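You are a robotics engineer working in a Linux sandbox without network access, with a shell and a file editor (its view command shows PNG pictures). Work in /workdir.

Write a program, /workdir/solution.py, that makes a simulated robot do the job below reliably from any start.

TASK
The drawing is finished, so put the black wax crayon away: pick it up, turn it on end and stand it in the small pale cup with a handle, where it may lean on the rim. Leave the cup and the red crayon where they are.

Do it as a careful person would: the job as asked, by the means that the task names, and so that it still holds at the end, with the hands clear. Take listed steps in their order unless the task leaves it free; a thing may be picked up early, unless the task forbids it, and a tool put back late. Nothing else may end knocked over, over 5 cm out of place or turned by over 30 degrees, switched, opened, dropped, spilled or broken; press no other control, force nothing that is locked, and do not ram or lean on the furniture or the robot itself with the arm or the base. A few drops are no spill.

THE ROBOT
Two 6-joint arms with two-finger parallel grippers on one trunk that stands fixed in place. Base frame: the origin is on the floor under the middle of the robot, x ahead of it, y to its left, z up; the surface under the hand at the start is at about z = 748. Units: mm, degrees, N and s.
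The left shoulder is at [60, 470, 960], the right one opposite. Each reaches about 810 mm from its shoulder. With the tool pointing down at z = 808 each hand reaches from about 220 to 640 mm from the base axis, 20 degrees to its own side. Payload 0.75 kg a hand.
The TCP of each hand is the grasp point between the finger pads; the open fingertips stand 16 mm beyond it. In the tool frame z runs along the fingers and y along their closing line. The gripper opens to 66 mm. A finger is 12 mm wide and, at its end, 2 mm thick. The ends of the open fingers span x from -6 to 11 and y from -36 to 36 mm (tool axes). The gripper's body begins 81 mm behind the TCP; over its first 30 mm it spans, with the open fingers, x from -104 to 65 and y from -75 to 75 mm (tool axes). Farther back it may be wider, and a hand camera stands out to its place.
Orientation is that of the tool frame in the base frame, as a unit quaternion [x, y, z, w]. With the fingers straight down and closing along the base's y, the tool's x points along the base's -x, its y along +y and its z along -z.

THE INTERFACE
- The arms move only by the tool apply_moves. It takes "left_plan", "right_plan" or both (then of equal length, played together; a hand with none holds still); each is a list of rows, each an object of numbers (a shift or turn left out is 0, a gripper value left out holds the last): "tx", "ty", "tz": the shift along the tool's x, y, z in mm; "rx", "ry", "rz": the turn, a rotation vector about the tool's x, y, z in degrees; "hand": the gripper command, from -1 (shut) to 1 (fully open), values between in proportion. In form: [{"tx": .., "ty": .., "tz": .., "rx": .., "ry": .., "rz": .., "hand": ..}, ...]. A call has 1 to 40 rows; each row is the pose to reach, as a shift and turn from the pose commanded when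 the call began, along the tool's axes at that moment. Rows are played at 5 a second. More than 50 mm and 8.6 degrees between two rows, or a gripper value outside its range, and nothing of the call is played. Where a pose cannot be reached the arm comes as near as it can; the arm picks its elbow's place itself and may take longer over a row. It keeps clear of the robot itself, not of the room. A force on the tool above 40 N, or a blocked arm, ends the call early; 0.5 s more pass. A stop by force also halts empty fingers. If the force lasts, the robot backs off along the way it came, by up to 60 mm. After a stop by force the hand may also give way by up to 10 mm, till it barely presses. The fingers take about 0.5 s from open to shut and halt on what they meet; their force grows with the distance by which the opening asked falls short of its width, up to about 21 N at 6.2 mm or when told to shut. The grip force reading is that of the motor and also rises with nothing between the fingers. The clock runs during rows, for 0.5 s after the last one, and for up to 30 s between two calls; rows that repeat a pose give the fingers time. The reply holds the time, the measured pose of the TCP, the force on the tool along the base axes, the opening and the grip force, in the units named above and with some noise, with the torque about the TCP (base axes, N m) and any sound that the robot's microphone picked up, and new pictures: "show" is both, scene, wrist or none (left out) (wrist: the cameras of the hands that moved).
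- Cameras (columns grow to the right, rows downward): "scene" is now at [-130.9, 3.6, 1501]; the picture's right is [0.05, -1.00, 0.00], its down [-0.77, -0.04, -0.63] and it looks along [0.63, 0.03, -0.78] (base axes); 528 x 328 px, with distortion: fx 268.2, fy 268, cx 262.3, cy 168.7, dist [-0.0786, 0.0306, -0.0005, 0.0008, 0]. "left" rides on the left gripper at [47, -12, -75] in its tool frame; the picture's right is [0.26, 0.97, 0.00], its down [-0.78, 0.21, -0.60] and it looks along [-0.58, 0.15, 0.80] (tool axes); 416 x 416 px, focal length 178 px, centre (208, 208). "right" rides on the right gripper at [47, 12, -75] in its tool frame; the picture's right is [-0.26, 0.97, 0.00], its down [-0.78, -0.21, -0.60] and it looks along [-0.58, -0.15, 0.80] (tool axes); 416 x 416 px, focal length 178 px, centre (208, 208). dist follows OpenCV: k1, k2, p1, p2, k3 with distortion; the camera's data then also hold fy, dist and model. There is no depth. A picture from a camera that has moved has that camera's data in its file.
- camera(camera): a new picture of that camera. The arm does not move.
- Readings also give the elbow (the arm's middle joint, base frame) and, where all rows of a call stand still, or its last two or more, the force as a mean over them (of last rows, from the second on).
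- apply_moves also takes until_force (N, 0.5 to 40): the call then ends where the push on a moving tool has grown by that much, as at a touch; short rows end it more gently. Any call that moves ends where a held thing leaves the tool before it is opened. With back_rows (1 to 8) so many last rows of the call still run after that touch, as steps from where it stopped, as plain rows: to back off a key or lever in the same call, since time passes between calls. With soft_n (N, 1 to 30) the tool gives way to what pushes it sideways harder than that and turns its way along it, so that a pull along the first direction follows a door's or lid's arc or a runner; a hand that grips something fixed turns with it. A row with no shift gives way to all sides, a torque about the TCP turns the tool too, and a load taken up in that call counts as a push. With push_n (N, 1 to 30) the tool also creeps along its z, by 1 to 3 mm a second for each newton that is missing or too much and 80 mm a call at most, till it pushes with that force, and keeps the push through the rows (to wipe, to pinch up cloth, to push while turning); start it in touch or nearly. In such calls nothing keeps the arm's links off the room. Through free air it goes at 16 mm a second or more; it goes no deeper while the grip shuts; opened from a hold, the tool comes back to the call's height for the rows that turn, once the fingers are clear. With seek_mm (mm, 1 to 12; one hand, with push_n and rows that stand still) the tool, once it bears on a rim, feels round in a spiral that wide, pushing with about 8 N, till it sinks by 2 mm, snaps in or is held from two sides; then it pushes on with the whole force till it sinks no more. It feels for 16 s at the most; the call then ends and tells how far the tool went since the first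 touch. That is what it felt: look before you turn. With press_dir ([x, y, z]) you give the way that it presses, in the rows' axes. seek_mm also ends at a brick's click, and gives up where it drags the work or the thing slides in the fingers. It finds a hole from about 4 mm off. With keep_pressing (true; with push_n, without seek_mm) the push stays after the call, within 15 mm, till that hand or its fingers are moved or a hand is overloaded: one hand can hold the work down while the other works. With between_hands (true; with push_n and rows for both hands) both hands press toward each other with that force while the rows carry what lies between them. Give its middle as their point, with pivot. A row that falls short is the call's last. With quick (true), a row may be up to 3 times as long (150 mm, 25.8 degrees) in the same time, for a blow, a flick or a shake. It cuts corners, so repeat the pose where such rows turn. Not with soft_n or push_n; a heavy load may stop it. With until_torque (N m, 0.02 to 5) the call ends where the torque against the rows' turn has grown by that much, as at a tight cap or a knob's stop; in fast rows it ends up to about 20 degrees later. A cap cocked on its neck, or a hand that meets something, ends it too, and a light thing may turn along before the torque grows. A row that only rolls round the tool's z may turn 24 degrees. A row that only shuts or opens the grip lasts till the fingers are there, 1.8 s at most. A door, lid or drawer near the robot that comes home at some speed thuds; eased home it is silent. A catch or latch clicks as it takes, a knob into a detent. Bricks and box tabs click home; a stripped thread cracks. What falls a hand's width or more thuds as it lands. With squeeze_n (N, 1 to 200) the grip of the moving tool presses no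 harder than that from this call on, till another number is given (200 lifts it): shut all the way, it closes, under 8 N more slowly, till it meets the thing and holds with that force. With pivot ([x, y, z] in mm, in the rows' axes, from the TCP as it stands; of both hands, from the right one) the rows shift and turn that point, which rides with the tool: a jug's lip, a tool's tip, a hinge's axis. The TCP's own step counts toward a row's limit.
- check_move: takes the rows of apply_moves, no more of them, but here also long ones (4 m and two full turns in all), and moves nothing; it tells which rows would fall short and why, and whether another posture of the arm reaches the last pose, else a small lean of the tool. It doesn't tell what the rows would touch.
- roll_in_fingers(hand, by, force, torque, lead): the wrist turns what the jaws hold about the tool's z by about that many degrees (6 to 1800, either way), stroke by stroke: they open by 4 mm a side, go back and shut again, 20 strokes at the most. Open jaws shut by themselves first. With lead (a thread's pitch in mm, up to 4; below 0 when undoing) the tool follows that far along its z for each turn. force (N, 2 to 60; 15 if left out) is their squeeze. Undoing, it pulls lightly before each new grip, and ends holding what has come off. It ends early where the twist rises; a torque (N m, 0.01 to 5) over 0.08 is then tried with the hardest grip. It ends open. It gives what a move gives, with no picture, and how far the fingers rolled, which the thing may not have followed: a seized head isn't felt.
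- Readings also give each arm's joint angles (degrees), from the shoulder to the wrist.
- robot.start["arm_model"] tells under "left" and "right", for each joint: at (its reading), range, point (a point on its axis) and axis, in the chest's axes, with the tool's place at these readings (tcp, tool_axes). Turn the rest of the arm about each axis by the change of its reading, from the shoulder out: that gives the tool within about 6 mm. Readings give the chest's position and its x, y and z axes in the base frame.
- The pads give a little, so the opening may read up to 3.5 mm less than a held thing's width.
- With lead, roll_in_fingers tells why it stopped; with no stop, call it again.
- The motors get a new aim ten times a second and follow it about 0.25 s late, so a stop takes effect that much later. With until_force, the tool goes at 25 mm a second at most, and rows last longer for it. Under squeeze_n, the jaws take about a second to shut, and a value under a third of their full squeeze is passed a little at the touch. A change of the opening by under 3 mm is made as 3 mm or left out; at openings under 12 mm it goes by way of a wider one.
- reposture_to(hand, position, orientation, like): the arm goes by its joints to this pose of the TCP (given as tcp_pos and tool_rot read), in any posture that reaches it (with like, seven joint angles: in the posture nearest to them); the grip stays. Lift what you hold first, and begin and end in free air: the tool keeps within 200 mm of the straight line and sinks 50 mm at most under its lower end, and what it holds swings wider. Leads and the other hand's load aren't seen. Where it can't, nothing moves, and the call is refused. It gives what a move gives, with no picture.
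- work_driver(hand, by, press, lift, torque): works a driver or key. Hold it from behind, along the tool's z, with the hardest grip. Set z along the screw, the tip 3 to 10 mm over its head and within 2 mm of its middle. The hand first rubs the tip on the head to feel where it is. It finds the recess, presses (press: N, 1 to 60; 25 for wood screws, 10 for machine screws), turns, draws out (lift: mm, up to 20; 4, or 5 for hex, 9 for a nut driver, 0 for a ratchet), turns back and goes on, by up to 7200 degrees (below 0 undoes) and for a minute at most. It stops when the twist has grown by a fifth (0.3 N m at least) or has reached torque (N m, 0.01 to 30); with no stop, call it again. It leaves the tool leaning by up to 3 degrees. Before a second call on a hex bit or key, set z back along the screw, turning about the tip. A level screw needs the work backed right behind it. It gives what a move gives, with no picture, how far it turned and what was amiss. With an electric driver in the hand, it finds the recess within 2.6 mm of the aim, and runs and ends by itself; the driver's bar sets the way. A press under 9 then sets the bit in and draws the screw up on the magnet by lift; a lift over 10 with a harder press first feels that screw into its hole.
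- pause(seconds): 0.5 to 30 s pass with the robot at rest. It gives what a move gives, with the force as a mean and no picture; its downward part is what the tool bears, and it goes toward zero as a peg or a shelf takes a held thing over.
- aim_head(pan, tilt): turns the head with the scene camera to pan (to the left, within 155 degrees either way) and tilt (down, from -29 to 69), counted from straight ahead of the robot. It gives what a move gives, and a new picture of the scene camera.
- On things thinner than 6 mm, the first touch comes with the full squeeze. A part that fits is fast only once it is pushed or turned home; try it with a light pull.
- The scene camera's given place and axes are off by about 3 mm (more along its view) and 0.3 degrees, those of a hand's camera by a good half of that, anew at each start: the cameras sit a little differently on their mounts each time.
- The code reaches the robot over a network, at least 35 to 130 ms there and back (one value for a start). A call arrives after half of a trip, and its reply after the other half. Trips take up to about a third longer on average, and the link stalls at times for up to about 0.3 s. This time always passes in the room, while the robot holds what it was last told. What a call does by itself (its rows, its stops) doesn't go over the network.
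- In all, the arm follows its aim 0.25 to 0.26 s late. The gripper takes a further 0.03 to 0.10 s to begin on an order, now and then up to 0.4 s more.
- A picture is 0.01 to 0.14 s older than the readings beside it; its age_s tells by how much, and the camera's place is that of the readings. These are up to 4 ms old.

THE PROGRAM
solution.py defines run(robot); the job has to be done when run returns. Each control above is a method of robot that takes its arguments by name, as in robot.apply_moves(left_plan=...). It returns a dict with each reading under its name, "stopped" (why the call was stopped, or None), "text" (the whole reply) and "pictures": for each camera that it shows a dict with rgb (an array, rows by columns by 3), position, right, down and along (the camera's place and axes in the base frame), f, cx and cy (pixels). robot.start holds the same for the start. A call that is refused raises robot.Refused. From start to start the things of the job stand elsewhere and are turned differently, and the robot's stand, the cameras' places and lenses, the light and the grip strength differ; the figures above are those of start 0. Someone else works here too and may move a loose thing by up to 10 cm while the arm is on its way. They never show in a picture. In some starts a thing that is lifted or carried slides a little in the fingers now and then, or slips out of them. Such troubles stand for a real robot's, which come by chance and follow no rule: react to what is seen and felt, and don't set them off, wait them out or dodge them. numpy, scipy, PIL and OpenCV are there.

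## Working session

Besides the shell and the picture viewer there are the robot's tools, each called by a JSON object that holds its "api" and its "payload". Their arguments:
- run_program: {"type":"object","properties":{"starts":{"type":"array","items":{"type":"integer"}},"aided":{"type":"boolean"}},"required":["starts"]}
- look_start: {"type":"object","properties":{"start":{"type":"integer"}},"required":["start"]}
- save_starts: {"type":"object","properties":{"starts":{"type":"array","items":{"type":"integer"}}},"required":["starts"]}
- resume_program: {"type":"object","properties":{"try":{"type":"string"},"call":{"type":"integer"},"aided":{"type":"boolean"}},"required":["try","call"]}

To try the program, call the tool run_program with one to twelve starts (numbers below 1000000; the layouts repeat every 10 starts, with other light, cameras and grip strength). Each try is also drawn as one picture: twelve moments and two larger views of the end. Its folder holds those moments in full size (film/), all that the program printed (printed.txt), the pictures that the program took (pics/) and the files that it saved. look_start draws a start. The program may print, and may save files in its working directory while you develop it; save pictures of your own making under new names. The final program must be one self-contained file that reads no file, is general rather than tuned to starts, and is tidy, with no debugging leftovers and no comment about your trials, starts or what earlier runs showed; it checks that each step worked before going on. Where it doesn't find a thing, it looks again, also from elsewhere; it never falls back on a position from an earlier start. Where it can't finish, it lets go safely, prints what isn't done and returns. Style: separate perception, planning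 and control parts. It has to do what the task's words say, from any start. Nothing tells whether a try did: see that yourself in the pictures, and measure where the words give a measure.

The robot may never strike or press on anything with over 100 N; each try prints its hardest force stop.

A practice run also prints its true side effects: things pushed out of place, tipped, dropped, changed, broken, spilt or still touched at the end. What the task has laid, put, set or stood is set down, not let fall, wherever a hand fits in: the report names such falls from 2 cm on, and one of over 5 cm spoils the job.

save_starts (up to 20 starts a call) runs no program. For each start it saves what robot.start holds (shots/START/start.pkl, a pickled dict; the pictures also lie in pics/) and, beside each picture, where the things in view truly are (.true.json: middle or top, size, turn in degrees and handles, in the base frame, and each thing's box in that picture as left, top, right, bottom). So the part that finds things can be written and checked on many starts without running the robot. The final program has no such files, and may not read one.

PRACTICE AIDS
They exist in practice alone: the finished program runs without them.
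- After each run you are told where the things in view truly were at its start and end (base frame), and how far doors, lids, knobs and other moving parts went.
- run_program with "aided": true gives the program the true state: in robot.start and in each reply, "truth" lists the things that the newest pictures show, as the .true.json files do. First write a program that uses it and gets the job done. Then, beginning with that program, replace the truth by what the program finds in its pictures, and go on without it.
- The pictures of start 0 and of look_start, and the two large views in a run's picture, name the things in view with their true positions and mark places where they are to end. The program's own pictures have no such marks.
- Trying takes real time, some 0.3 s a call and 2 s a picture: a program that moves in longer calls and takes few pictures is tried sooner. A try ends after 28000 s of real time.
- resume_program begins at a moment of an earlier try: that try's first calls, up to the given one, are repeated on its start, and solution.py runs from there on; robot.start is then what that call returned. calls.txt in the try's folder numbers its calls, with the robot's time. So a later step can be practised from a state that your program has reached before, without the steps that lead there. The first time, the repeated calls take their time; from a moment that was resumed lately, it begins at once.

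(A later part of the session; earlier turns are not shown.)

View /workdir/tmp/m.png

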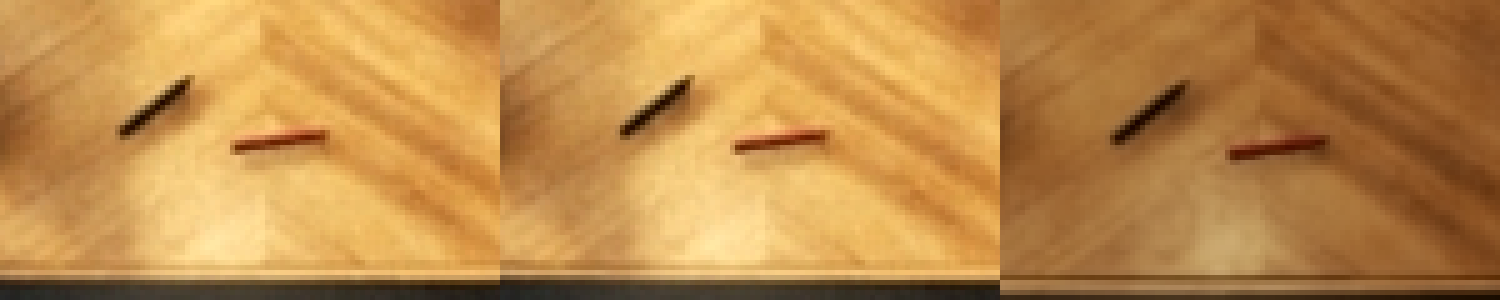

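```bash
cd /workdir/dev; ls -la; cat build.sh; cat p0_head.py; cat p1_see.py
```

```text
total 276
drwxr-xr-x 2 agent agent  4096 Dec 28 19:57 .
drwxr-xr-x 8 agent agent  4096 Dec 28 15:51 ..
-rw-r--r-- 1 agent agent   133 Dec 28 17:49 build.sh
-rw-r--r-- 1 agent agent  1029 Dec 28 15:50 e1.py
-rw-r--r-- 1 agent agent  3824 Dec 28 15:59 e2.py
-rw-r--r-- 1 agent agent  5354 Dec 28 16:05 e3.py
-rw-r--r-- 1 agent agent  3765 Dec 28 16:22 e4.py
-rw-r--r-- 1 agent agent  2001 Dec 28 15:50 lib0.py
-rw-r--r-- 1 agent agent   531 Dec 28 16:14 logs.py
-rw-r--r-- 1 agent agent   799 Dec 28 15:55 mont.py
-rw-r--r-- 1 agent agent  1548 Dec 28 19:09 p0_head.py
-rw-r--r-- 1 agent agent 17895 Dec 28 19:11 p1_see.py
-rw-r--r-- 1 agent agent 17775 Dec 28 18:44 p1_see_v010.py
-rw-r--r-- 1 agent agent 17864 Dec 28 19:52 p2_plan.py
-rw-r--r-- 1 agent agent 11857 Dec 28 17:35 p2_plan_old.py
-rw-r--r-- 1 agent agent 16855 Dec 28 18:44 p2_plan_v010.py
-rw-r--r-- 1 agent agent 16311 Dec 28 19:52 p3_act.py
-rw-r--r-- 1 agent agent 15352 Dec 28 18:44 p3_act_v010.py
-rw-r--r-- 1 agent agent  2851 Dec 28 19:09 p9_dev.py
-rw-r--r-- 1 agent agent   651 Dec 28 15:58 stub.py
-rw-r--r-- 1 agent agent  2202 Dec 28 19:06 t_cover.py
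-rw-r--r-- 1 agent agent  1192 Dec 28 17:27 t_cup.py
-rw-r--r-- 1 agent agent  1171 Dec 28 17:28 t_cup2.py
-rw-r--r-- 1 agent agent   381 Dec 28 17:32 t_dbg.py
-rw-r--r-- 1 agent agent   220 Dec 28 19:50 t_end.py
-rw-r--r-- 1 agent agent   623 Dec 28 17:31 t_fing.py
-rw-r--r-- 1 agent agent   572 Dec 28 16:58 t_hand.py
-rw-r--r-- 1 agent agent   803 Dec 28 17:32 t_hand1.py
-rw-r--r-- 1 agent agent   273 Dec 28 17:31 t_hand2.py
-rw-r--r-- 1 agent agent  1799 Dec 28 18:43 t_lag.py
-rw-r--r-- 1 agent agent   345 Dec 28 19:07 t_len.py
-rw-r--r-- 1 agent agent   498 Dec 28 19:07 t_len2.py
-rw-r--r-- 1 agent agent  1399 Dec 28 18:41 t_log.py
-rw-r--r-- 1 agent agent  2597 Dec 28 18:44 t_mc.py
-rw-r--r-- 1 agent agent   580 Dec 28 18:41 t_miss.py
-rw-r--r-- 1 agent agent  1100 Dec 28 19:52 t_neg.py
-rw-r--r-- 1 agent agent  1320 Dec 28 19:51 t_off.py
-rw-r--r-- 1 agent agent  1129 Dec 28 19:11 t_one.py
-rw-r--r-- 1 agent agent  1076 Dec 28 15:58 t_plan.py
-rw-r--r-- 1 agent agent   928 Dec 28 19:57 t_red.py
-rw-r--r-- 1 agent agent  1313 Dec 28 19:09 t_scene.py
-rw-r--r-- 1 agent agent   729 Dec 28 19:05 t_scout.py
-rw-r--r-- 1 agent agent   684 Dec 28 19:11 t_survey.py
-rw-r--r-- 1 agent agent   533 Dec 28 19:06 t_tab.py
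cd /workdir; cat dev/p0_head.py dev/p1_see.py dev/p2_plan.py dev/p3_act.py dev/p9_dev.py > solution.py; python3 -c "import solution"
"""Stand the black wax crayon in the espresso cup.

The crayon is pinched near one end with the hand leaning, turned on end by
swinging the hand over, and lowered into the cup under the hand's camera.
Units are mm and degrees, in the base frame unless stated otherwise.
"""
from contextlib import suppress
from dataclasses import dataclass, replace
from functools import cache

import cv2
import numpy as np
from scipy import ndimage, optimize
from scipy.spatial.transform import Rotation

UP = np.array([0.0, 0.0, 1.0])
TABLE_Z = 748.0
DECK_FRONT_X, DECK_BOTTOM_Z, DECK_TOP_Z = 175.0, 790.0, 835.0   # the plate that carries the arms

CRAYON_LENGTH, CRAYON_RADIUS = 83.0, 5.5
CUP_HEIGHT, CUP_DEPTH, CUP_RADIUS, CUP_HANDLE_REACH = 58.0, 50.0, 30.0, 66.0

FULL_OPENING = 66.0
FINGER_END = 16.0                           # beyond the TCP
FINGER_HALF_WIDTH = 6.0


def unit(vector):
    return vector / np.linalg.norm(vector, axis=-1, keepdims=True)


def level(heading):
    """The level unit vector that points along a heading."""
    angle = np.radians(heading)
    return np.stack([np.cos(angle), np.sin(angle), np.zeros_like(angle)], -1)


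def heading_of(vector):
    return np.degrees(np.arctan2(vector[..., 1], vector[..., 0]))


def wrap(angle):
    return (angle + 180.0) % 360.0 - 180.0


def axis_turn(old, new):
    """The smaller turn between two headings of a thing whose ends count alike."""
    return wrap(2 * (new - old)) / 2


def grid(*ranges):
    return np.stack(np.meshgrid(*ranges, indexing="ij"), -1).reshape(-1, len(ranges))
# ---------------------------------------------------------------- perception

TABLE_AREA = ((150.0, 625.0), (-560.0, 560.0))      # x and y ranges in which things are sought
RIM_RINGS = ((29.3, 1.5), (25.7, 1.0))              # radius, and depth under the cup's top
CUP_FOOT_ROUNDING = 12.0
HANDLE_LINE = ((42, 11), (50, 10), (57, 14), (60, 22), (57, 31), (50, 38))   # likewise


@dataclass
class Crayon:
    """A crayon that lies on the table."""
    centre: np.ndarray
    heading: float

    @property
    def ends(self):
        half = level(self.heading) * CRAYON_LENGTH / 2
        return self.centre - half, self.centre + half

    def is_near(self, other, distance, angle):
        turn = axis_turn(self.heading, other.heading)
        return np.linalg.norm(self.centre - other.centre) < distance and abs(turn) < angle


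@dataclass
class Cup:
    """The middle of the cup's top, its axis, and its handle's heading where that is known."""
    rim: np.ndarray
    axis: np.ndarray
    handle: float = None


@dataclass
class Layout:
    cup: Cup
    crayon: Crayon
    others: list


class View:
    """A picture with its camera."""

    def __init__(self, picture):
        self.rgb = np.asarray(picture["rgb"], np.float32) / 255.0
        self.position = np.asarray(picture["position"], float)
        self.axes = np.array([picture["right"], picture["down"], picture["along"]], float)
        self.focal = np.array([picture["f"], picture.get("fy", picture["f"])], float)
        self.centre = np.array([picture["cx"], picture["cy"]], float) - 0.5
        self.dist = np.asarray(picture.get("dist", np.zeros(5)), float)
        self.hidden = np.zeros(self.rgb.shape[:2], bool)
        self.brightness = cv2.GaussianBlur(self.rgb[..., 0], (0, 0), 0.6)

    def project(self, points):
        seen = (points - self.position) @ self.axes.T
        flat = np.clip(seen[..., :2] / np.maximum(seen[..., 2:], 1.0), -20.0, 20.0)
        if self.dist.any():
            k1, k2, p1, p2, k3 = self.dist
            x, y = flat[..., 0], flat[..., 1]
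            r2 = np.minimum(x * x + y * y, 2.0)
            gain = 1 + r2 * (k1 + r2 * (k2 + r2 * k3))
            flat = np.stack([x * gain + 2 * p1 * x * y + p2 * (r2 + 2 * x * x),
                             y * gain + 2 * p2 * x * y + p1 * (r2 + 2 * y * y)], -1)
        return flat * self.focal + self.centre

    def rays(self, pixels):
        flat = (np.reshape(pixels, (-1, 1, 2)) - self.centre) / self.focal
        flat = cv2.undistortPoints(flat, np.eye(3), self.dist)[:, 0]
        return np.c_[flat, np.ones(len(flat))] @ self.axes

    def on_level(self, pixels, z):
        rays = self.rays(pixels)
        return self.position + rays * (z - self.position[2]) / np.minimum(rays[:, 2:], -1e-3)

    def sample(self, image, points, outside=np.nan):
        """The values of a one-channel image where the points appear."""
        pixels = self.project(points)
        return ndimage.map_coordinates(image, [pixels[..., 1], pixels[..., 0]], order=1, cval=outside)

    def hide(self, points, border=3):
        """Marks what lies behind the convex hull of the points as unseen."""
        hull = cv2.convexHull(np.round(self.project(points)).astype(np.int32))
        mask = np.zeros(self.hidden.shape, np.uint8)
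        cv2.fillConvexPoly(mask, hull, 1)
        cv2.polylines(mask, [hull], True, 1, 2 * border)
        self.hidden |= mask > 0

    @property
    def warmth(self):
        """How orange each pixel is: high on the wood, low on the cup."""
        red, blue = self.rgb[..., 0], self.rgb[..., 2]
        return (red - blue) / (red + blue + 0.08)


def finger_hulls(opening):
    """Convex parts that cover the two fingers, in the tool frame."""
    blade = [(-6, 0, 16), (6, 0, 16), (-6, 2, 16), (6, 2, 16),
             (-15, 0, -48), (16, 0, -48), (-15, 26, -27), (16, 26, -27)]
    root = [(x, y, z) for x in (-15, 18) for y, z in ((2, -48), (18, -28), (34, -28), (44, -48), (44, -72), (6, -72))]
    return [(np.array(part, float) + (0, opening / 2, 0)) * (1, side, 1) for part in (blade, root) for side in (-1, 1)]


def find_crayons(view, size_slack):
    """The black and the red crayons that lie in full view, as two lists.

    Their distance is taken from the table's height; size_slack is the share by
    which a black one's length may then differ from the true one.
    """
    across = 2 * CRAYON_RADIUS * view.focal[0] / max(view.position[2] - TABLE_Z, 60.0)
    smooth = cv2.GaussianBlur(view.rgb, (0, 0), max(0.7, across / 12))
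    red, green = smooth[..., 0], smooth[..., 1]
    kernel = np.ones((2 * int(1.2 * across + 3) + 1,) * 2, np.uint8)

    def against_surroundings(channel):
        return channel / (cv2.morphologyEx(channel, cv2.MORPH_CLOSE, kernel) + 0.01)

    warm = view.warmth > 0.07
    wood_level = np.median(np.r_[red[warm & (red > 0.25)], 1.0])
    wood = red > np.where(warm, 0.3, 0.9) * wood_level      # glare takes its colour
    hue = (green + 0.03) / (red + 0.03)
    is_red = (against_surroundings(hue) < 0.75) & (hue < 0.5) & (red > 0.45 * wood_level)
    is_dark = (against_surroundings(red) < (0.45 if across > 7 else 0.55)) | (red < 0.3 * wood_level)
    is_black = red - green < 0.22 * wood_level
    black = []
    if across > 7:
        core = ndimage.binary_opening(is_dark & (cv2.blur(view.warmth, (3, 3)) < 0.33), np.ones((3, 3)))
        without_shadows = ndimage.binary_dilation(core, iterations=3, mask=is_dark)
        black = lying_sticks(view, without_shadows, is_black, wood, size_slack)
    return (black or lying_sticks(view, is_dark, is_black, wood, size_slack),
            lying_sticks(view, is_red, ~is_black, wood, 0.6))


def lying_sticks(view, mask, colour, wood, size_slack):
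    """The blobs of a mask with a crayon's shape, that colour and wood around them, as points on the table."""
    labels, _ = ndimage.label(mask & ~view.hidden, np.ones((3, 3)))
    sizes = np.bincount(labels.ravel())
    unseen = ndimage.binary_dilation(view.hidden, border_value=1)
    found = []
    for index in np.flatnonzero((sizes >= 15) & (sizes < 8000)):
        blob = labels == index
        points = view.on_level(np.argwhere(blob)[:, ::-1], TABLE_Z + CRAYON_RADIUS)
        middle, along, ahead = long_axis(points)
        length, width = np.ptp(ahead), np.sqrt(12) * np.std((points - middle) @ np.cross(UP, along))
        inside = all(low < value < high for value, (low, high) in zip(middle, TABLE_AREA))
        if not (inside and abs(length / CRAYON_LENGTH - 1) < size_slack and 4.0 < width < 0.3 * length):
            continue
        around = ndimage.binary_dilation(blob, iterations=5) & ~ndimage.binary_dilation(blob, iterations=2)
        if not unseen[blob].any() and colour[blob].mean() > 0.6 and wood[around & ~unseen].mean() > 0.6:
            found.append(points)
    return found


def long_axis(points):
    """The points' middle, their main direction, and their places along it."""
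    middle = points.mean(0)
    along = np.linalg.svd(points - middle, full_matrices=False)[2][0]
    return middle, along, (points - middle) @ along


def crayon_at(points, eye):
    """The crayon that covers these points of the table, and its apparent length."""
    middle, along, ahead = long_axis(points)
    aside = (points - middle) @ np.cross(UP, along)
    ends = np.array([ahead.min(), ahead.max()])
    widths = [np.ptp(aside[np.abs(ahead - end) < 0.08 * np.ptp(ahead)]) for end in ends]
    blunt = int(np.argmax(widths))
    ray = middle + ends[blunt] * along - eye
    ends[blunt] -= np.sign(ends[blunt]) * min(CRAYON_RADIUS * abs(ray @ along / ray[2]), 4.0)
    return Crayon(middle + ends.mean() * along, float(heading_of(along))), np.ptp(ends)


def crayons_from_afar(view):
    """The black crayons (the one of the truest length first) and the red ones on the table."""
    black, red = ([crayon_at(points, view.position) for points in sticks] for sticks in find_crayons(view, 0.35))
    black.sort(key=lambda found: abs(found[1] - CRAYON_LENGTH))
    return [crayon for crayon, _ in black], [crayon for crayon, _ in red]


def crayon_close_by(view):
    """The black crayon under a hand's camera, with its distance taken from its length, or None."""
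    sticks = find_crayons(view, 0.25)[0]
    if not sticks:
        return None
    crayon, length = min((crayon_at(points, view.position) for points in sticks),
                         key=lambda found: abs(found[1] - CRAYON_LENGTH))
    length += 1.5 * (view.position[2] - TABLE_Z) / view.focal[0]    # what blur takes off the point
    return replace(crayon, centre=view.position + (crayon.centre - view.position) * CRAYON_LENGTH / length)


def stick_profile(view, start, direction, distances):
    """The brightness along a line in space, and on the darker side of a crayon lying on that line."""
    points = start + distances[:, None] * direction
    aside = unit(np.cross(direction, start - view.position))

    def darkest(offsets):
        return np.min([view.sample(view.brightness, points + offset * aside) for offset in offsets], 0)

    return darkest((-2.0, -1.0, 0.0, 1.0, 2.0)), darkest((-10.0, 10.0))


def free_length(view, pinch, direction):
    """How far a held crayon is seen to stand out from the pinch, or None."""
    distances = np.arange(18.0, CRAYON_LENGTH + 10.0, 0.5)
    on, beside = stick_profile(view, pinch, direction, distances)
    black = np.quantile(on[:40], 0.4)
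    contrast = np.nan_to_num(beside - black)
    present = np.nan_to_num(1.0 - 2.0 * np.clip((on - black) / np.maximum(contrast, 0.05), 0, 1))
    evidence = np.cumsum(present * np.clip(contrast / 0.15, 0, 1))
    last = int(np.argmax(evidence))
    ends_in_view = evidence[last] - evidence[last:].min() > 2.0
    return distances[last] if black < 0.35 and evidence[last] > 8.0 and ends_in_view else None


class Edges:
    """How strongly a view shows an edge at each pixel and in each direction."""

    DIRECTIONS = 12
    UNSEEN = 0.22

    def __init__(self, view, spread):
        self.view = view
        image = cv2.GaussianBlur(np.sqrt(view.rgb + 0.02), (0, 0), 0.7)
        gx, gy = (cv2.Sobel(image, cv2.CV_32F, *order, scale=0.125) for order in ((1, 0), (0, 1)))
        xx, xy, yy = ((a * b).sum(-1) for a, b in ((gx, gx), (gx, gy), (gy, gy)))
        layers = []
        for angle in np.linspace(0, np.pi, self.DIRECTIONS + 1):
            cos, sin = float(np.cos(angle)), float(np.sin(angle))
            along = np.maximum(cos * cos * xx + 2 * cos * sin * xy + sin * sin * yy, 0)
            strength = np.maximum(np.sqrt(np.maximum(xx + yy - along, 0)) - 1.5 * np.sqrt(along), 0)
            layer = np.where(view.hidden, np.float32(self.UNSEEN), strength / (strength + 0.025))
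            layers.append(cv2.GaussianBlur(layer, (0, 0), spread))
        self.layers = np.array(layers)

    def along(self, points, tangents):
        pixels = self.view.project(points)
        step = self.view.project(points + tangents) - pixels
        layer = np.arctan2(step[..., 1], step[..., 0]) % np.pi * self.DIRECTIONS / np.pi
        return ndimage.map_coordinates(self.layers, [layer, pixels[..., 1], pixels[..., 0]],
                                       order=1, cval=self.UNSEEN)


def cup_contours(rims, axis, eye, count):
    """Points and tangents on the rim's two rings (first) and on the outline of each cup."""
    to_eye = eye - rims
    flat = to_eye - np.outer(to_eye @ axis, axis)
    near = unit(flat)[:, None]
    aside = np.cross(axis, near)
    rims = rims[:, None]

    def spokes(angles):
        cos, sin = np.cos(angles)[..., None], np.sin(angles)[..., None]
        return cos * near + sin * aside, cos * aside - sin * near

    outward, round_about = spokes(np.linspace(0, 2 * np.pi, count, endpoint=False)[None])
    points = [rims + radius * outward - depth * axis for radius, depth in RIM_RINGS]
    tangents = [round_about] * len(RIM_RINGS)

    flank = np.arccos(np.minimum(CUP_RADIUS / np.linalg.norm(flat, axis=1), 1.0))[:, None]
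    depths = np.linspace(8.0, CUP_HEIGHT - CUP_FOOT_ROUNDING, count // 4)[:, None]
    for side in (-1, 1):
        points.append(rims + CUP_RADIUS * spokes(side * flank)[0] - depths * axis)
        tangents.append(np.broadcast_to(axis, points[-1].shape))

    outward, round_about = spokes(flank * np.linspace(-0.85, 0.85, count // 3))
    core = rims + (CUP_RADIUS - CUP_FOOT_ROUNDING) * outward - (CUP_HEIGHT - CUP_FOOT_ROUNDING) * axis
    points.append(core + CUP_FOOT_ROUNDING * unit(np.cross(round_about, eye - core)))
    tangents.append(round_about)
    return np.concatenate(points, 1), np.concatenate(tangents, 1)


def cup_fit(edges, rims, axis, count):
    return edges.along(*cup_contours(rims, axis, edges.view.position, count)).mean(1)


def best_apart(points, scores, distance, count):
    """The best points, each at least that distance from the better ones."""
    chosen = []
    scores = scores.copy()
    while len(chosen) < count and np.isfinite(scores).any():
        chosen.append(points[np.argmax(scores)])
        scores[np.linalg.norm(points - chosen[-1], axis=1) < distance] = -np.inf
    return chosen


def find_cups(view):
    """What may be the cup, seen from afar: pale things on the table with its outline, the likeliest first."""
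    warmth, edges = view.warmth, Edges(view, 0.6)
    circle = level(np.arange(0.0, 360.0, 30.0))
    mouth = np.r_[16 * circle[::2], 8 * circle[1::4]]
    wood = 62 * circle - 40 * UP

    def score(rims):
        inside = view.sample(warmth, rims[:, None] + mouth, 1.0).mean(1)
        around = np.quantile(view.sample(warmth, rims[:, None] + wood, 0.0), 0.55, axis=1)
        lit = view.sample(view.rgb[..., 1], rims[:, None] + 27 * circle, 0.0).mean(1)
        paleness = np.clip((around - inside) / np.maximum(around, 0.15), 0.0, 0.4) / 0.4 * (lit > 0.22)
        scores = np.zeros(len(rims))
        likely = paleness > 0.2
        scores[likely] = paleness[likely] * cup_fit(edges, rims[likely], UP, 24)
        return scores

    rims = grid(*(np.arange(low + 30, high - 30, 5.0) for low, high in TABLE_AREA), [TABLE_Z + CUP_HEIGHT])
    nearby = grid(np.arange(-4.0, 5.0), np.arange(-4.0, 5.0), [0.0])
    rims = np.concatenate([rim + nearby for rim in best_apart(rims, score(rims), 15.0, 6)])
    scores = score(rims)
    DEBUG['find_cup'] = (scores.max(), np.max(scores[np.linalg.norm(rims - rims[np.argmax(scores)], axis=1) > 40], initial=0))
    scores[scores < 0.25] = -np.inf
    return [Cup(rim, UP, handle_heading(view, rim)) for rim in best_apart(rims, scores, 40.0, 3)]


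def handle_heading(view, rim):
    """Where a pale arc stands out from the wood beside the cup, or None."""
    headings = np.arange(0.0, 360.0, 5.0)

    def arcs(image, turn):
        return np.stack([view.sample(image, rim + radius * level(headings + turn) - depth * UP, 0.0)
                         for radius, depth in HANDLE_LINE[1:-1]], 1).mean(1)

    blue = view.rgb[..., 2] - 0.4 * view.rgb[..., 0]
    contrast = arcs(blue, 0.0) - np.maximum(arcs(blue, -16.0), arcs(blue, 16.0))
    best = np.argmax(contrast)
    rival = contrast[np.abs(wrap(headings - headings[best])) > 30].max()
    DEBUG['handle'] = (contrast[best], rival)
    return headings[best] if contrast[best] > 0.03 + 1.5 * max(rival, 0.0) else None


def track_cup(view, guess, reach):
    """The cup within reach of a guess, seen from close by, or None."""
    toward = unit(guess.rim - view.position)
    distance = np.linalg.norm(guess.rim - view.position)
    aside = unit(np.cross(toward, UP))
    step = 2.5 * distance / view.focal[0]
    sideways = np.arange(-reach, reach + step, step)
    offsets = grid(sideways, sideways, np.linspace(-0.6, 0.6, 2 * int(reach / 10) + 3) * reach)
    rims = guess.rim + offsets @ np.array([aside, np.cross(aside, toward), toward])
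    coarse, fine = Edges(view, 2.0), Edges(view, 0.8)

    def cup_at(values):
        return values[:3], unit(guess.axis + np.r_[values[3:], 0.0] / 40.0)

    def misfit(values, edges):
        rim, axis = cup_at(values)
        strayed = np.sum(np.square((rim - guess.rim) / reach)) + np.sum(np.square((axis - UP) / 0.1))
        return 0.006 * strayed - cup_fit(edges, rim[None], axis, 48)[0]

    fits = []
    for rim in best_apart(rims, cup_fit(coarse, rims, guess.axis, 16), 6.0, 5):
        values = np.r_[rim, 0.0, 0.0]
        for edges, size in ((coarse, 3.0), (fine, 1.5)):
            simplex = values + np.r_[np.zeros((1, 5)), size * np.eye(5)]
            fit = optimize.minimize(misfit, values, (edges,), "Nelder-Mead",
                                    options=dict(initial_simplex=simplex, xatol=0.15, fatol=1e-3))
            values = fit.x
        fits.append(fit)
    rim, axis = cup_at(min(fits, key=lambda fit: fit.fun).x)

    points, tangents = (part[0, :96] for part in cup_contours(rim[None], axis, view.position, 48))
    seen = view.sample(view.hidden.astype(np.float32), points, 1.0) < 0.5
    support = fine.along(points, tangents)[seen]
    DEBUG['track'] = (seen.mean(), support.mean() if seen.any() else 0, np.quantile(support, 0.25) if seen.any() else 0, sorted(-f.fun for f in fits)[::-1])
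    if seen.mean() < 0.3 or support.mean() < 0.3:
        return None
    return replace(guess, rim=rim, axis=axis)


def stands_in_cup(view, cup):
    """Whether a black stick is seen to rise out of the cup's mouth."""
    floor, mouth = cup.rim - CUP_DEPTH * cup.axis, np.array([0.0, 9.0, 18.0])[:, None, None]
    best = 0.0
    for foot in floor + np.r_[np.zeros((1, 3)), 19.0 * level(np.arange(0.0, 360.0, 30.0))]:
        for passage in cup.rim + (mouth * level(np.arange(0.0, 360.0, 15.0))).reshape(-1, 3):
            distances = np.arange(-8.0, 10.0, 1.5)
            on, beside = stick_profile(view, passage, unit(passage - foot), distances)
            best = max(best, np.mean(on < 0.45 * beside - 0.02))
    DEBUG['in_cup'] = best
    return best > 0.7


DEBUG = {}
```

```bash
cd /workdir/dev; cat p2_plan.py
```

```text
# ------------------------------------------------------------------ planning

GRIP_INSET = 15.0           # crayon left sticking out behind the pinch
PICK_OPENING, RELEASE_OPENING = 40.0, 22.0
RAKE_GAP = 16.0             # between the fingertips and the crayon's axis, before the stroke
LOOK_DISTANCE = 95.0
PASSAGE_OFFSET = 13.0       # of the crayon from the middle of the cup's mouth, away from the hand
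TRAVEL_HEIGHTS = TABLE_Z + np.array([100.0, 135.0, 175.0, 240.0])
FARTHEST_X = 650.0          # flowers stand beyond


def tool_axes(heading, tilt):
    """Axes of a tool whose x lies over heading and whose fingers swing by tilt toward it."""
    ahead = level(heading)
    sin, cos = np.sin(np.radians(tilt))[..., None], np.cos(np.radians(tilt))[..., None]
    x, z = cos * ahead + sin * UP, sin * ahead - cos * UP
    return np.stack([x, np.cross(z, x), z], -1)


@dataclass
class Pose:
    """A pose of the TCP with the fingers' closing line level."""
    position: np.ndarray
    heading: float
    tilt: float

    @property
    def axes(self):
        return tool_axes(self.heading, self.tilt)

    def shifted(self, shift):
        return replace(self, position=self.position + shift)

    def raised_to(self, z):
        return self.shifted(UP * max(z - self.position[2], 0.0))

    def following(self, old, new):
        """The pose that stands to a new sighting of the crayon as this one does to the old."""
        turn = axis_turn(old.heading, new.heading)
        offset = Rotation.from_euler("z", turn, degrees=True).apply(self.position - old.centre)
        return Pose(new.centre + offset, self.heading + turn, self.tilt)

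    def is_like(self, other):
        return (np.linalg.norm(self.position - other.position) < 20.0
                and abs(wrap(self.heading - other.heading)) < 15.0 and abs(self.tilt - other.tilt) < 4.0)

    def as_row(self):
        return np.r_[self.position, self.heading, self.tilt]


@dataclass
class Hold:
    """The crayon in the fingers: where it is pinched and where its free end is, in the tool frame."""
    pinch: np.ndarray
    end: np.ndarray

    @classmethod
    def as_picked(cls, tilt):
        pinch = fingertip_corner(tilt) + CRAYON_RADIUS * tool_axes(0.0, tilt)[2]
        return cls(pinch, pinch + (CRAYON_LENGTH - GRIP_INSET) * tool_axes(0.0, tilt)[0])

    @property
    def length(self):
        return np.linalg.norm(self.end - self.pinch)

    @property
    def direction(self):
        return unit(self.end - self.pinch)

    @property
    def pitch(self):
        return np.degrees(np.arctan2(self.direction[2], self.direction[0]))

    def as_seen(self, eye, length):
        """The hold whose free end the eye sees in line with the point that far out along this one.

        Sliding and turning look alike from there. They share a gain in length;
        a loss is mostly put down to turning, since the crayon doesn't slide uphill.
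        """
        eye = eye * (1.0, 0.0, 1.0)
        ray = unit(self.pinch + length * self.direction - eye)
        nearest = eye + ((self.pinch - eye) @ ray) * ray
        free = self.length + max(0.5 * (length - self.length), -4.0)
        beyond = np.sqrt(max(free ** 2 - np.sum((nearest - self.pinch) ** 2), 0.0))
        return replace(self, end=nearest + beyond * ray)

    def outline(self):
        return np.concatenate([end + 7.5 * np.r_[np.eye(3), -np.eye(3)] for end in (self.pinch, self.end)])


def fingertip_corner(tilt):
    """The corner of the fingertips that meets the table first, in the tool frame."""
    return np.array([-FINGER_HALF_WIDTH * np.sign(tilt), 0.0, FINGER_END])


def grasp_pose(crayon, heading, tilt):
    """The pose that pinches a lying crayon near its rear end, as seen along the heading."""
    ahead = level(crayon.heading) * np.sign(level(crayon.heading) @ level(heading))
    pinch = crayon.centre - (CRAYON_LENGTH / 2 - GRIP_INSET) * ahead
    return Pose(pinch - tool_axes(heading, tilt) @ Hold.as_picked(tilt).pinch, heading, tilt)


def rake_pose(crayon, heading, tilt):
    """The pose with both fingertips on the table behind a crayon, to draw it along the heading."""
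    spot = crayon.centre - RAKE_GAP * level(heading) - CRAYON_RADIUS * UP
    return Pose(spot - tool_axes(heading, tilt) @ np.array([0.0, 0.0, FINGER_END + 3.0]), heading, tilt)


def look_pose(pose):
    """A pose over a grasp or rake pose, from which the hand's camera sees the crayon ahead of the fingers."""
    return pose.shifted(-LOOK_DISTANCE * tool_axes(pose.heading, pose.tilt - 6.0)[:, 2])


def insertion_pose(cup, hold, heading, tilt):
    """The pose in which the held crayon stands on the cup's floor, just short of the rim that it is to lean on."""
    axes = tool_axes(heading, tilt)
    down = axes @ hold.direction
    passage = cup.rim - PASSAGE_OFFSET * level(heading)
    return Pose(passage + CUP_DEPTH * down / -(down @ cup.axis) - axes @ hold.end, heading, tilt)


def insertion_stages(cup, insertion):
    """The poses that lead to an insertion; the hand's camera sees the cup's mouth from each."""
    back = level(insertion.heading)
    aside = np.cross(UP, back) * np.sign(np.cross(UP, back)[0])
    return [insertion.shifted((CUP_DEPTH + over) * cup.axis + short * back + beside * aside)
            for over, short, beside in ((24, 80, 35), (20, 35, 0), (12, 0, 0), (-15, 0, 0), (-35, 0, 0))]


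def retreat_pose(insertion):
    return insertion.shifted(30.0 * UP - 50.0 * insertion.axes[:, 2])


def park_pose(shoulder):
    """A pose that leaves the table open to the head's camera and to the other arm."""
    return Pose(np.array([320.0, 0.92 * shoulder[1], 1000.0]), 180.0, 0.0)


def scouting_poses(shoulder):
    """Poses from which the hand's camera sees the arm's half of the table, also under the deck."""
    side = np.sign(shoulder[1])
    return [Pose(np.array([x, side * y, 930.0]), side * heading, tilt) for x, y, heading, tilt in
            ((400, 120, -90, 30), (450, 120, 0, 30), (450, 240, 0, 30), (400, 300, 0, 15))]


def sample_path(poses, step=30.0, turn=6.0):
    """Rows (x, y, z, heading, tilt) along straight legs through the poses."""
    keys = [pose.as_row() for pose in poses]
    rows = [keys[0]]
    for start, end in zip(keys, keys[1:]):
        change = end - start
        count = int(np.ceil(max(np.linalg.norm(change[:3]) / step, np.hypot(*change[3:]) / turn)))
        rows += [start + change * (i + 1) / count for i in range(count)]
    return np.array(rows)


class Kinematics:
    """Closed-form inverse kinematics of an arm, with the elbow up and the wrist bent down."""

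    def __init__(self, model, chest):
        points = np.array(model["point"])
        upper_arm = points[3] - points[1]
        self.shoulder = points[1] + chest
        self.upper = np.linalg.norm(upper_arm)
        self.fore = np.linalg.norm(points[5] - points[3])
        self.hand = np.linalg.norm(model["tcp"] - points[5])
        outward = np.cross(model["axis"][1], UP)
        self.kink = np.degrees(np.arctan2(upper_arm @ outward, upper_arm[2])) - model["at"][1]
        self.limits = np.delete(np.array(model["range"], float), 2, axis=0)
        self.limits[2, 0] = self.kink + 14.0    # short of full stretch
        self.limits[4, 0] = 6.0                 # short of a straight wrist

    def solve(self, positions, axes):
        """Joint angles, wrist points and elbow points for a series of tool poses."""
        tool_x, tool_z = axes[..., 0], axes[..., 2]
        wrist = positions - self.hand * tool_z
        span = wrist - self.shoulder
        length = np.linalg.norm(span, axis=-1)
        swing = heading_of(span)
        bend = np.arccos(np.clip((length ** 2 - self.upper ** 2 - self.fore ** 2)
                                 / (2 * self.upper * self.fore), -1, 1))
        lift = np.arccos(span[:, 2] / length) - np.arctan2(
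            self.fore * np.sin(bend), self.upper + self.fore * np.cos(bend))
        elbow = self.shoulder + self.upper * (np.sin(lift)[:, None] * level(swing) + np.cos(lift)[:, None] * UP)
        forearm = unit(wrist - elbow)
        side = level(swing + 90.0)
        pitch = np.arccos(np.clip((forearm * tool_z).sum(-1), -1, 1))
        roll = np.arctan2((tool_z * side).sum(-1), (tool_z * np.cross(side, forearm)).sum(-1))
        hinge = unit(np.cross(forearm, tool_z) + 1e-9 * side)
        spin = np.arctan2((tool_x * hinge).sum(-1), (tool_x * np.cross(hinge, tool_z)).sum(-1))
        joints = np.c_[swing, np.degrees(lift) - self.kink, np.degrees(bend) + self.kink,
                       np.degrees(np.c_[roll, pitch, spin])]
        return joints, wrist, elbow

    def margin(self, joints):
        """Degrees left to the nearest joint limit; negative where a joint would have to jump.

        The elbow's count half, as a nearly stretched arm is hard to steer.
        """
        if len(joints) > 1 and np.abs(np.diff(joints, axis=0)).max() > 30.0:
            return -90.0
        return min(((joints - self.limits[:, 0]) * (1, 1, 0.5, 1, 1, 1)).min(), (self.limits[:, 1] - joints).min())


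def hand_outline(opening, hold):
    """Points on the fingers and what they hold (first) and on the gripper's body, in the tool frame."""
    fingers = [(x, side * (opening / 2 + y), z)
               for z, xs, y in ((FINGER_END, (-6, 6), 2), (0, (-8, 10), 11), (-28, (-12, 16), 30), (-55, (-15, 18), 44))
               for x in xs for side in (-1, 1)]
    if hold is not None:
        fingers += [hold.end + 8.0 * hold.direction, (hold.end + hold.pinch) / 2]
    rail = grid((-36, 0, 36), np.linspace(-75, 75, 7), (-81, -111))
    camera = grid((35, 65), (-25, 0, 25), (-62, -100))
    rear = grid((-104, -70), (-38, 0, 38), (-81, -140))
    return np.array(fingers, float), np.r_[rail, camera, rear]


def box_distance(sideways, upward):
    """Distance to a solid, from how far a point lies beyond its side and over its top."""
    return np.hypot(np.maximum(sideways, 0), np.maximum(upward, 0)) + np.minimum(np.maximum(sideways, upward), 0)


def segment_distance(points, start, end):
    along = np.clip((points - start) @ (end - start) / np.sum((end - start) ** 2), 0, 1)
    return np.linalg.norm(points - start - along[..., None] * (end - start), axis=-1)


def ranked(options):
    """The feasible ones of the (cost, ...) options, the cheapest first."""
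    return sorted((option for option in options if np.isfinite(option[0])), key=lambda option: option[0])


class Planner:
    """Chooses poses and paths for one arm among the things of a layout."""

    def __init__(self, kinematics, layout, tried=()):
        self.kinematics, self.layout, self.tried = kinematics, layout, tried

    def staleness(self, pose):
        """A cost for a pose that has been tried already, so that a new try goes another way."""
        return 5.0 * sum(pose.is_like(other) for other in self.tried)

    def thing_distance(self, points, with_cup=True):
        """How far the points are from the deck and from the things that are to stay where they are."""
        beyond_deck = np.maximum(points[..., 2] - DECK_TOP_Z, DECK_BOTTOM_Z - points[..., 2])
        distances = [box_distance(points[..., 0] - DECK_FRONT_X, beyond_deck)]
        distances += [segment_distance(points, *other.ends) - CRAYON_RADIUS for other in self.layout.others]
        cup = self.layout.cup
        if with_cup and cup is not None:
            flat = points[..., :2] - cup.rim[:2]
            beside = np.linalg.norm(flat, axis=-1) - (CUP_HANDLE_REACH if cup.handle is None else CUP_RADIUS)
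            if cup.handle is not None:
                handle_end = (CUP_HANDLE_REACH - 8) * level(cup.handle)[:2]
                beside = np.minimum(beside, segment_distance(flat, np.zeros(2), handle_end) - 10)
            distances.append(box_distance(beside, points[..., 2] - TABLE_Z - CUP_HEIGHT))
        return np.min(distances, 0)

    def strain(self, poses, opening, hold=None, into_cup=False, room=34.0):
        """A cost for going through the poses that grows as room runs out; inf where there is none."""
        rows = sample_path(poses)
        positions, axes = rows[:, :3], tool_axes(rows[:, 3], rows[:, 4])
        joints, wrist, elbow = self.kinematics.solve(positions, axes)
        margin = self.kinematics.margin(joints)
        if margin < 2.0:
            return np.inf
        fingers, body = (positions[:, None] + np.einsum("nij,kj->nki", axes, points)
                         for points in hand_outline(opening, hold))
        links = np.stack([wrist + share * (end - wrist) for end, share in
                          ((positions, 0.25), (elbow, 0.0), (elbow, 0.25), (elbow, 0.5))], 1)
        gap = self.thing_distance(fingers, not into_cup).min() + 12.0
        if hold is not None:
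            gap = min(gap, fingers[..., 2].min() - TABLE_Z)
        for points, radius in ((body, 0.0), (links, 50.0)):
            nearest = min(self.thing_distance(points).min(), points[..., 2].min() - TABLE_Z,
                          FARTHEST_X - points[..., 0].max())
            gap = min(gap, nearest - radius)
        if gap < 10.0:
            return np.inf
        return (max(0.0, 20.0 - margin) / 4.5) ** 2 + (7.0 * max(0.0, 1.0 - gap / room)) ** 2

    def grasps(self, crayon):
        """Ways to pinch a lying crayon, as ranked (cost, pose)."""
        options = []
        for way in (0.0, 180.0):
            for tilt, tilt_cost in ((28.0, 0.0), (22.0, 1.0), (15.0, 4.0), (8.0, 9.0)):
                for skew in (0.0, -8.0, 8.0):
                    pose = grasp_pose(crayon, crayon.heading + way + skew, tilt)
                    cost = self.strain([look_pose(pose), pose.shifted(35 * UP), pose], PICK_OPENING)
                    options.append((cost + tilt_cost + abs(skew) / 3 + self.staleness(pose), pose))
        return ranked(options)

    def rakes(self, crayon):
        """Ways to draw a lying crayon sideways, as ranked (cost, first pose, stroke, crayon afterward)."""
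        options = []
        for heading, stroke in grid(crayon.heading + np.array([-110, -90, -70, 70, 90, 110]), (40.0, 75.0)):
            after = Crayon(crayon.centre + (stroke - 5.0) * level(heading), heading + 90.0)
            if self.thing_distance(np.linspace(*after.ends, 5)).min() < 12.0:
                continue
            for tilt in (-35.0, -25.0, -12.0, 0.0, 15.0):
                pose = rake_pose(crayon, heading, tilt)
                poses = [look_pose(pose), pose.shifted(35 * UP), pose, pose.shifted(stroke * level(heading))]
                cost = self.strain(poses, PICK_OPENING) + abs(axis_turn(crayon.heading, after.heading)) / 5
                options.append((cost + self.staleness(pose), pose, stroke, after))
        return ranked(options)

    def insertions(self, hold):
        """Ways to stand the held crayon in the cup, as ranked (cost, pose)."""
        cup = self.layout.cup
        options = []
        for heading in heading_of(self.kinematics.shoulder - cup.rim) + np.arange(-120.0, 121.0, 10.0):
            for lean, lean_cost in ((12.0, 0.0), (8.0, 1.5), (17.0, 1.0), (22.0, 3.0)):
                pose = insertion_pose(cup, hold, heading, hold.pitch - 90.0 + lean)
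                cost = self.strain([*insertion_stages(cup, pose), pose], RELEASE_OPENING, into_cup=True)
                options.append((cost + lean_cost + self.staleness(pose), pose))
        return ranked(options)

    def layings(self, hold):
        """Ways to lay the held crayon down in the open, within reach of both arms, as ranked (cost, pose)."""
        options = []
        for x, y, heading in grid((310.0, 360.0, 410.0), np.arange(-150.0, 151.0, 50.0), np.arange(90.0, 271.0, 45.0)):
            crayon = Crayon(np.array([x, y, TABLE_Z + CRAYON_RADIUS]), heading)
            pose = grasp_pose(crayon, heading, np.clip(hold.pitch, 8.0, 28.0))
            if self.thing_distance(np.linspace(*crayon.ends, 5)).min() > 35.0:
                cost = self.strain([look_pose(pose), pose], PICK_OPENING)
                options.append((cost + np.hypot(x - 340.0, y) / 30.0, pose))
        return ranked(options)

    def route(self, start, goal, opening, hold=None):
        """Poses that lead from start up, across the table and down to goal, or None."""
        options = []
        for height, laps, inset in grid(TRAVEL_HEIGHTS, (0.0, -360.0, 360.0), (0.0, 0.3)):
            end = replace(goal, heading=start.heading + wrap(goal.heading - start.heading) + laps)
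            shift = inset * (end.position - start.position)
            crossing = [start.shifted(shift).raised_to(height), end.shifted(-shift).raised_to(height)]
            for tilt in (None, 0.0, start.tilt, goal.tilt):
                poses = [pose if tilt is None else replace(pose, tilt=tilt) for pose in crossing] + [end]
                length = len(sample_path([start, *poses], step=15.0))
                options.append((self.strain([start, *poses], opening, hold, room=60.0) + length / 4.0, poses))
        options = ranked(options)
        return options[0][1] if options else None


def ways_to_fetch(planners, crayon):
    """Ranked (cost, side, pose, stroke): grasps, whose stroke is 0, and rakes that make room for one."""
    @cache
    def insertion_cost(side, tilt):
        return min([cost for cost, _ in planners[side].insertions(Hold.as_picked(tilt))], default=30.0)

    def grasps(lying):
        return ranked((cost + insertion_cost(side, pose.tilt), side, pose, 0.0)
                      for side, planner in planners.items() for cost, pose in planner.grasps(lying))

    def least(options):
        return options[0][0] if options else 60.0

    options = grasps(crayon)
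    if least(options) > 15.0:
        options += [(12.0 + cost + least(grasps(after)), side, pose, stroke)
                    for side, planner in planners.items() for cost, pose, stroke, after in planner.rakes(crayon)[:12]]
    return ranked(options)
```

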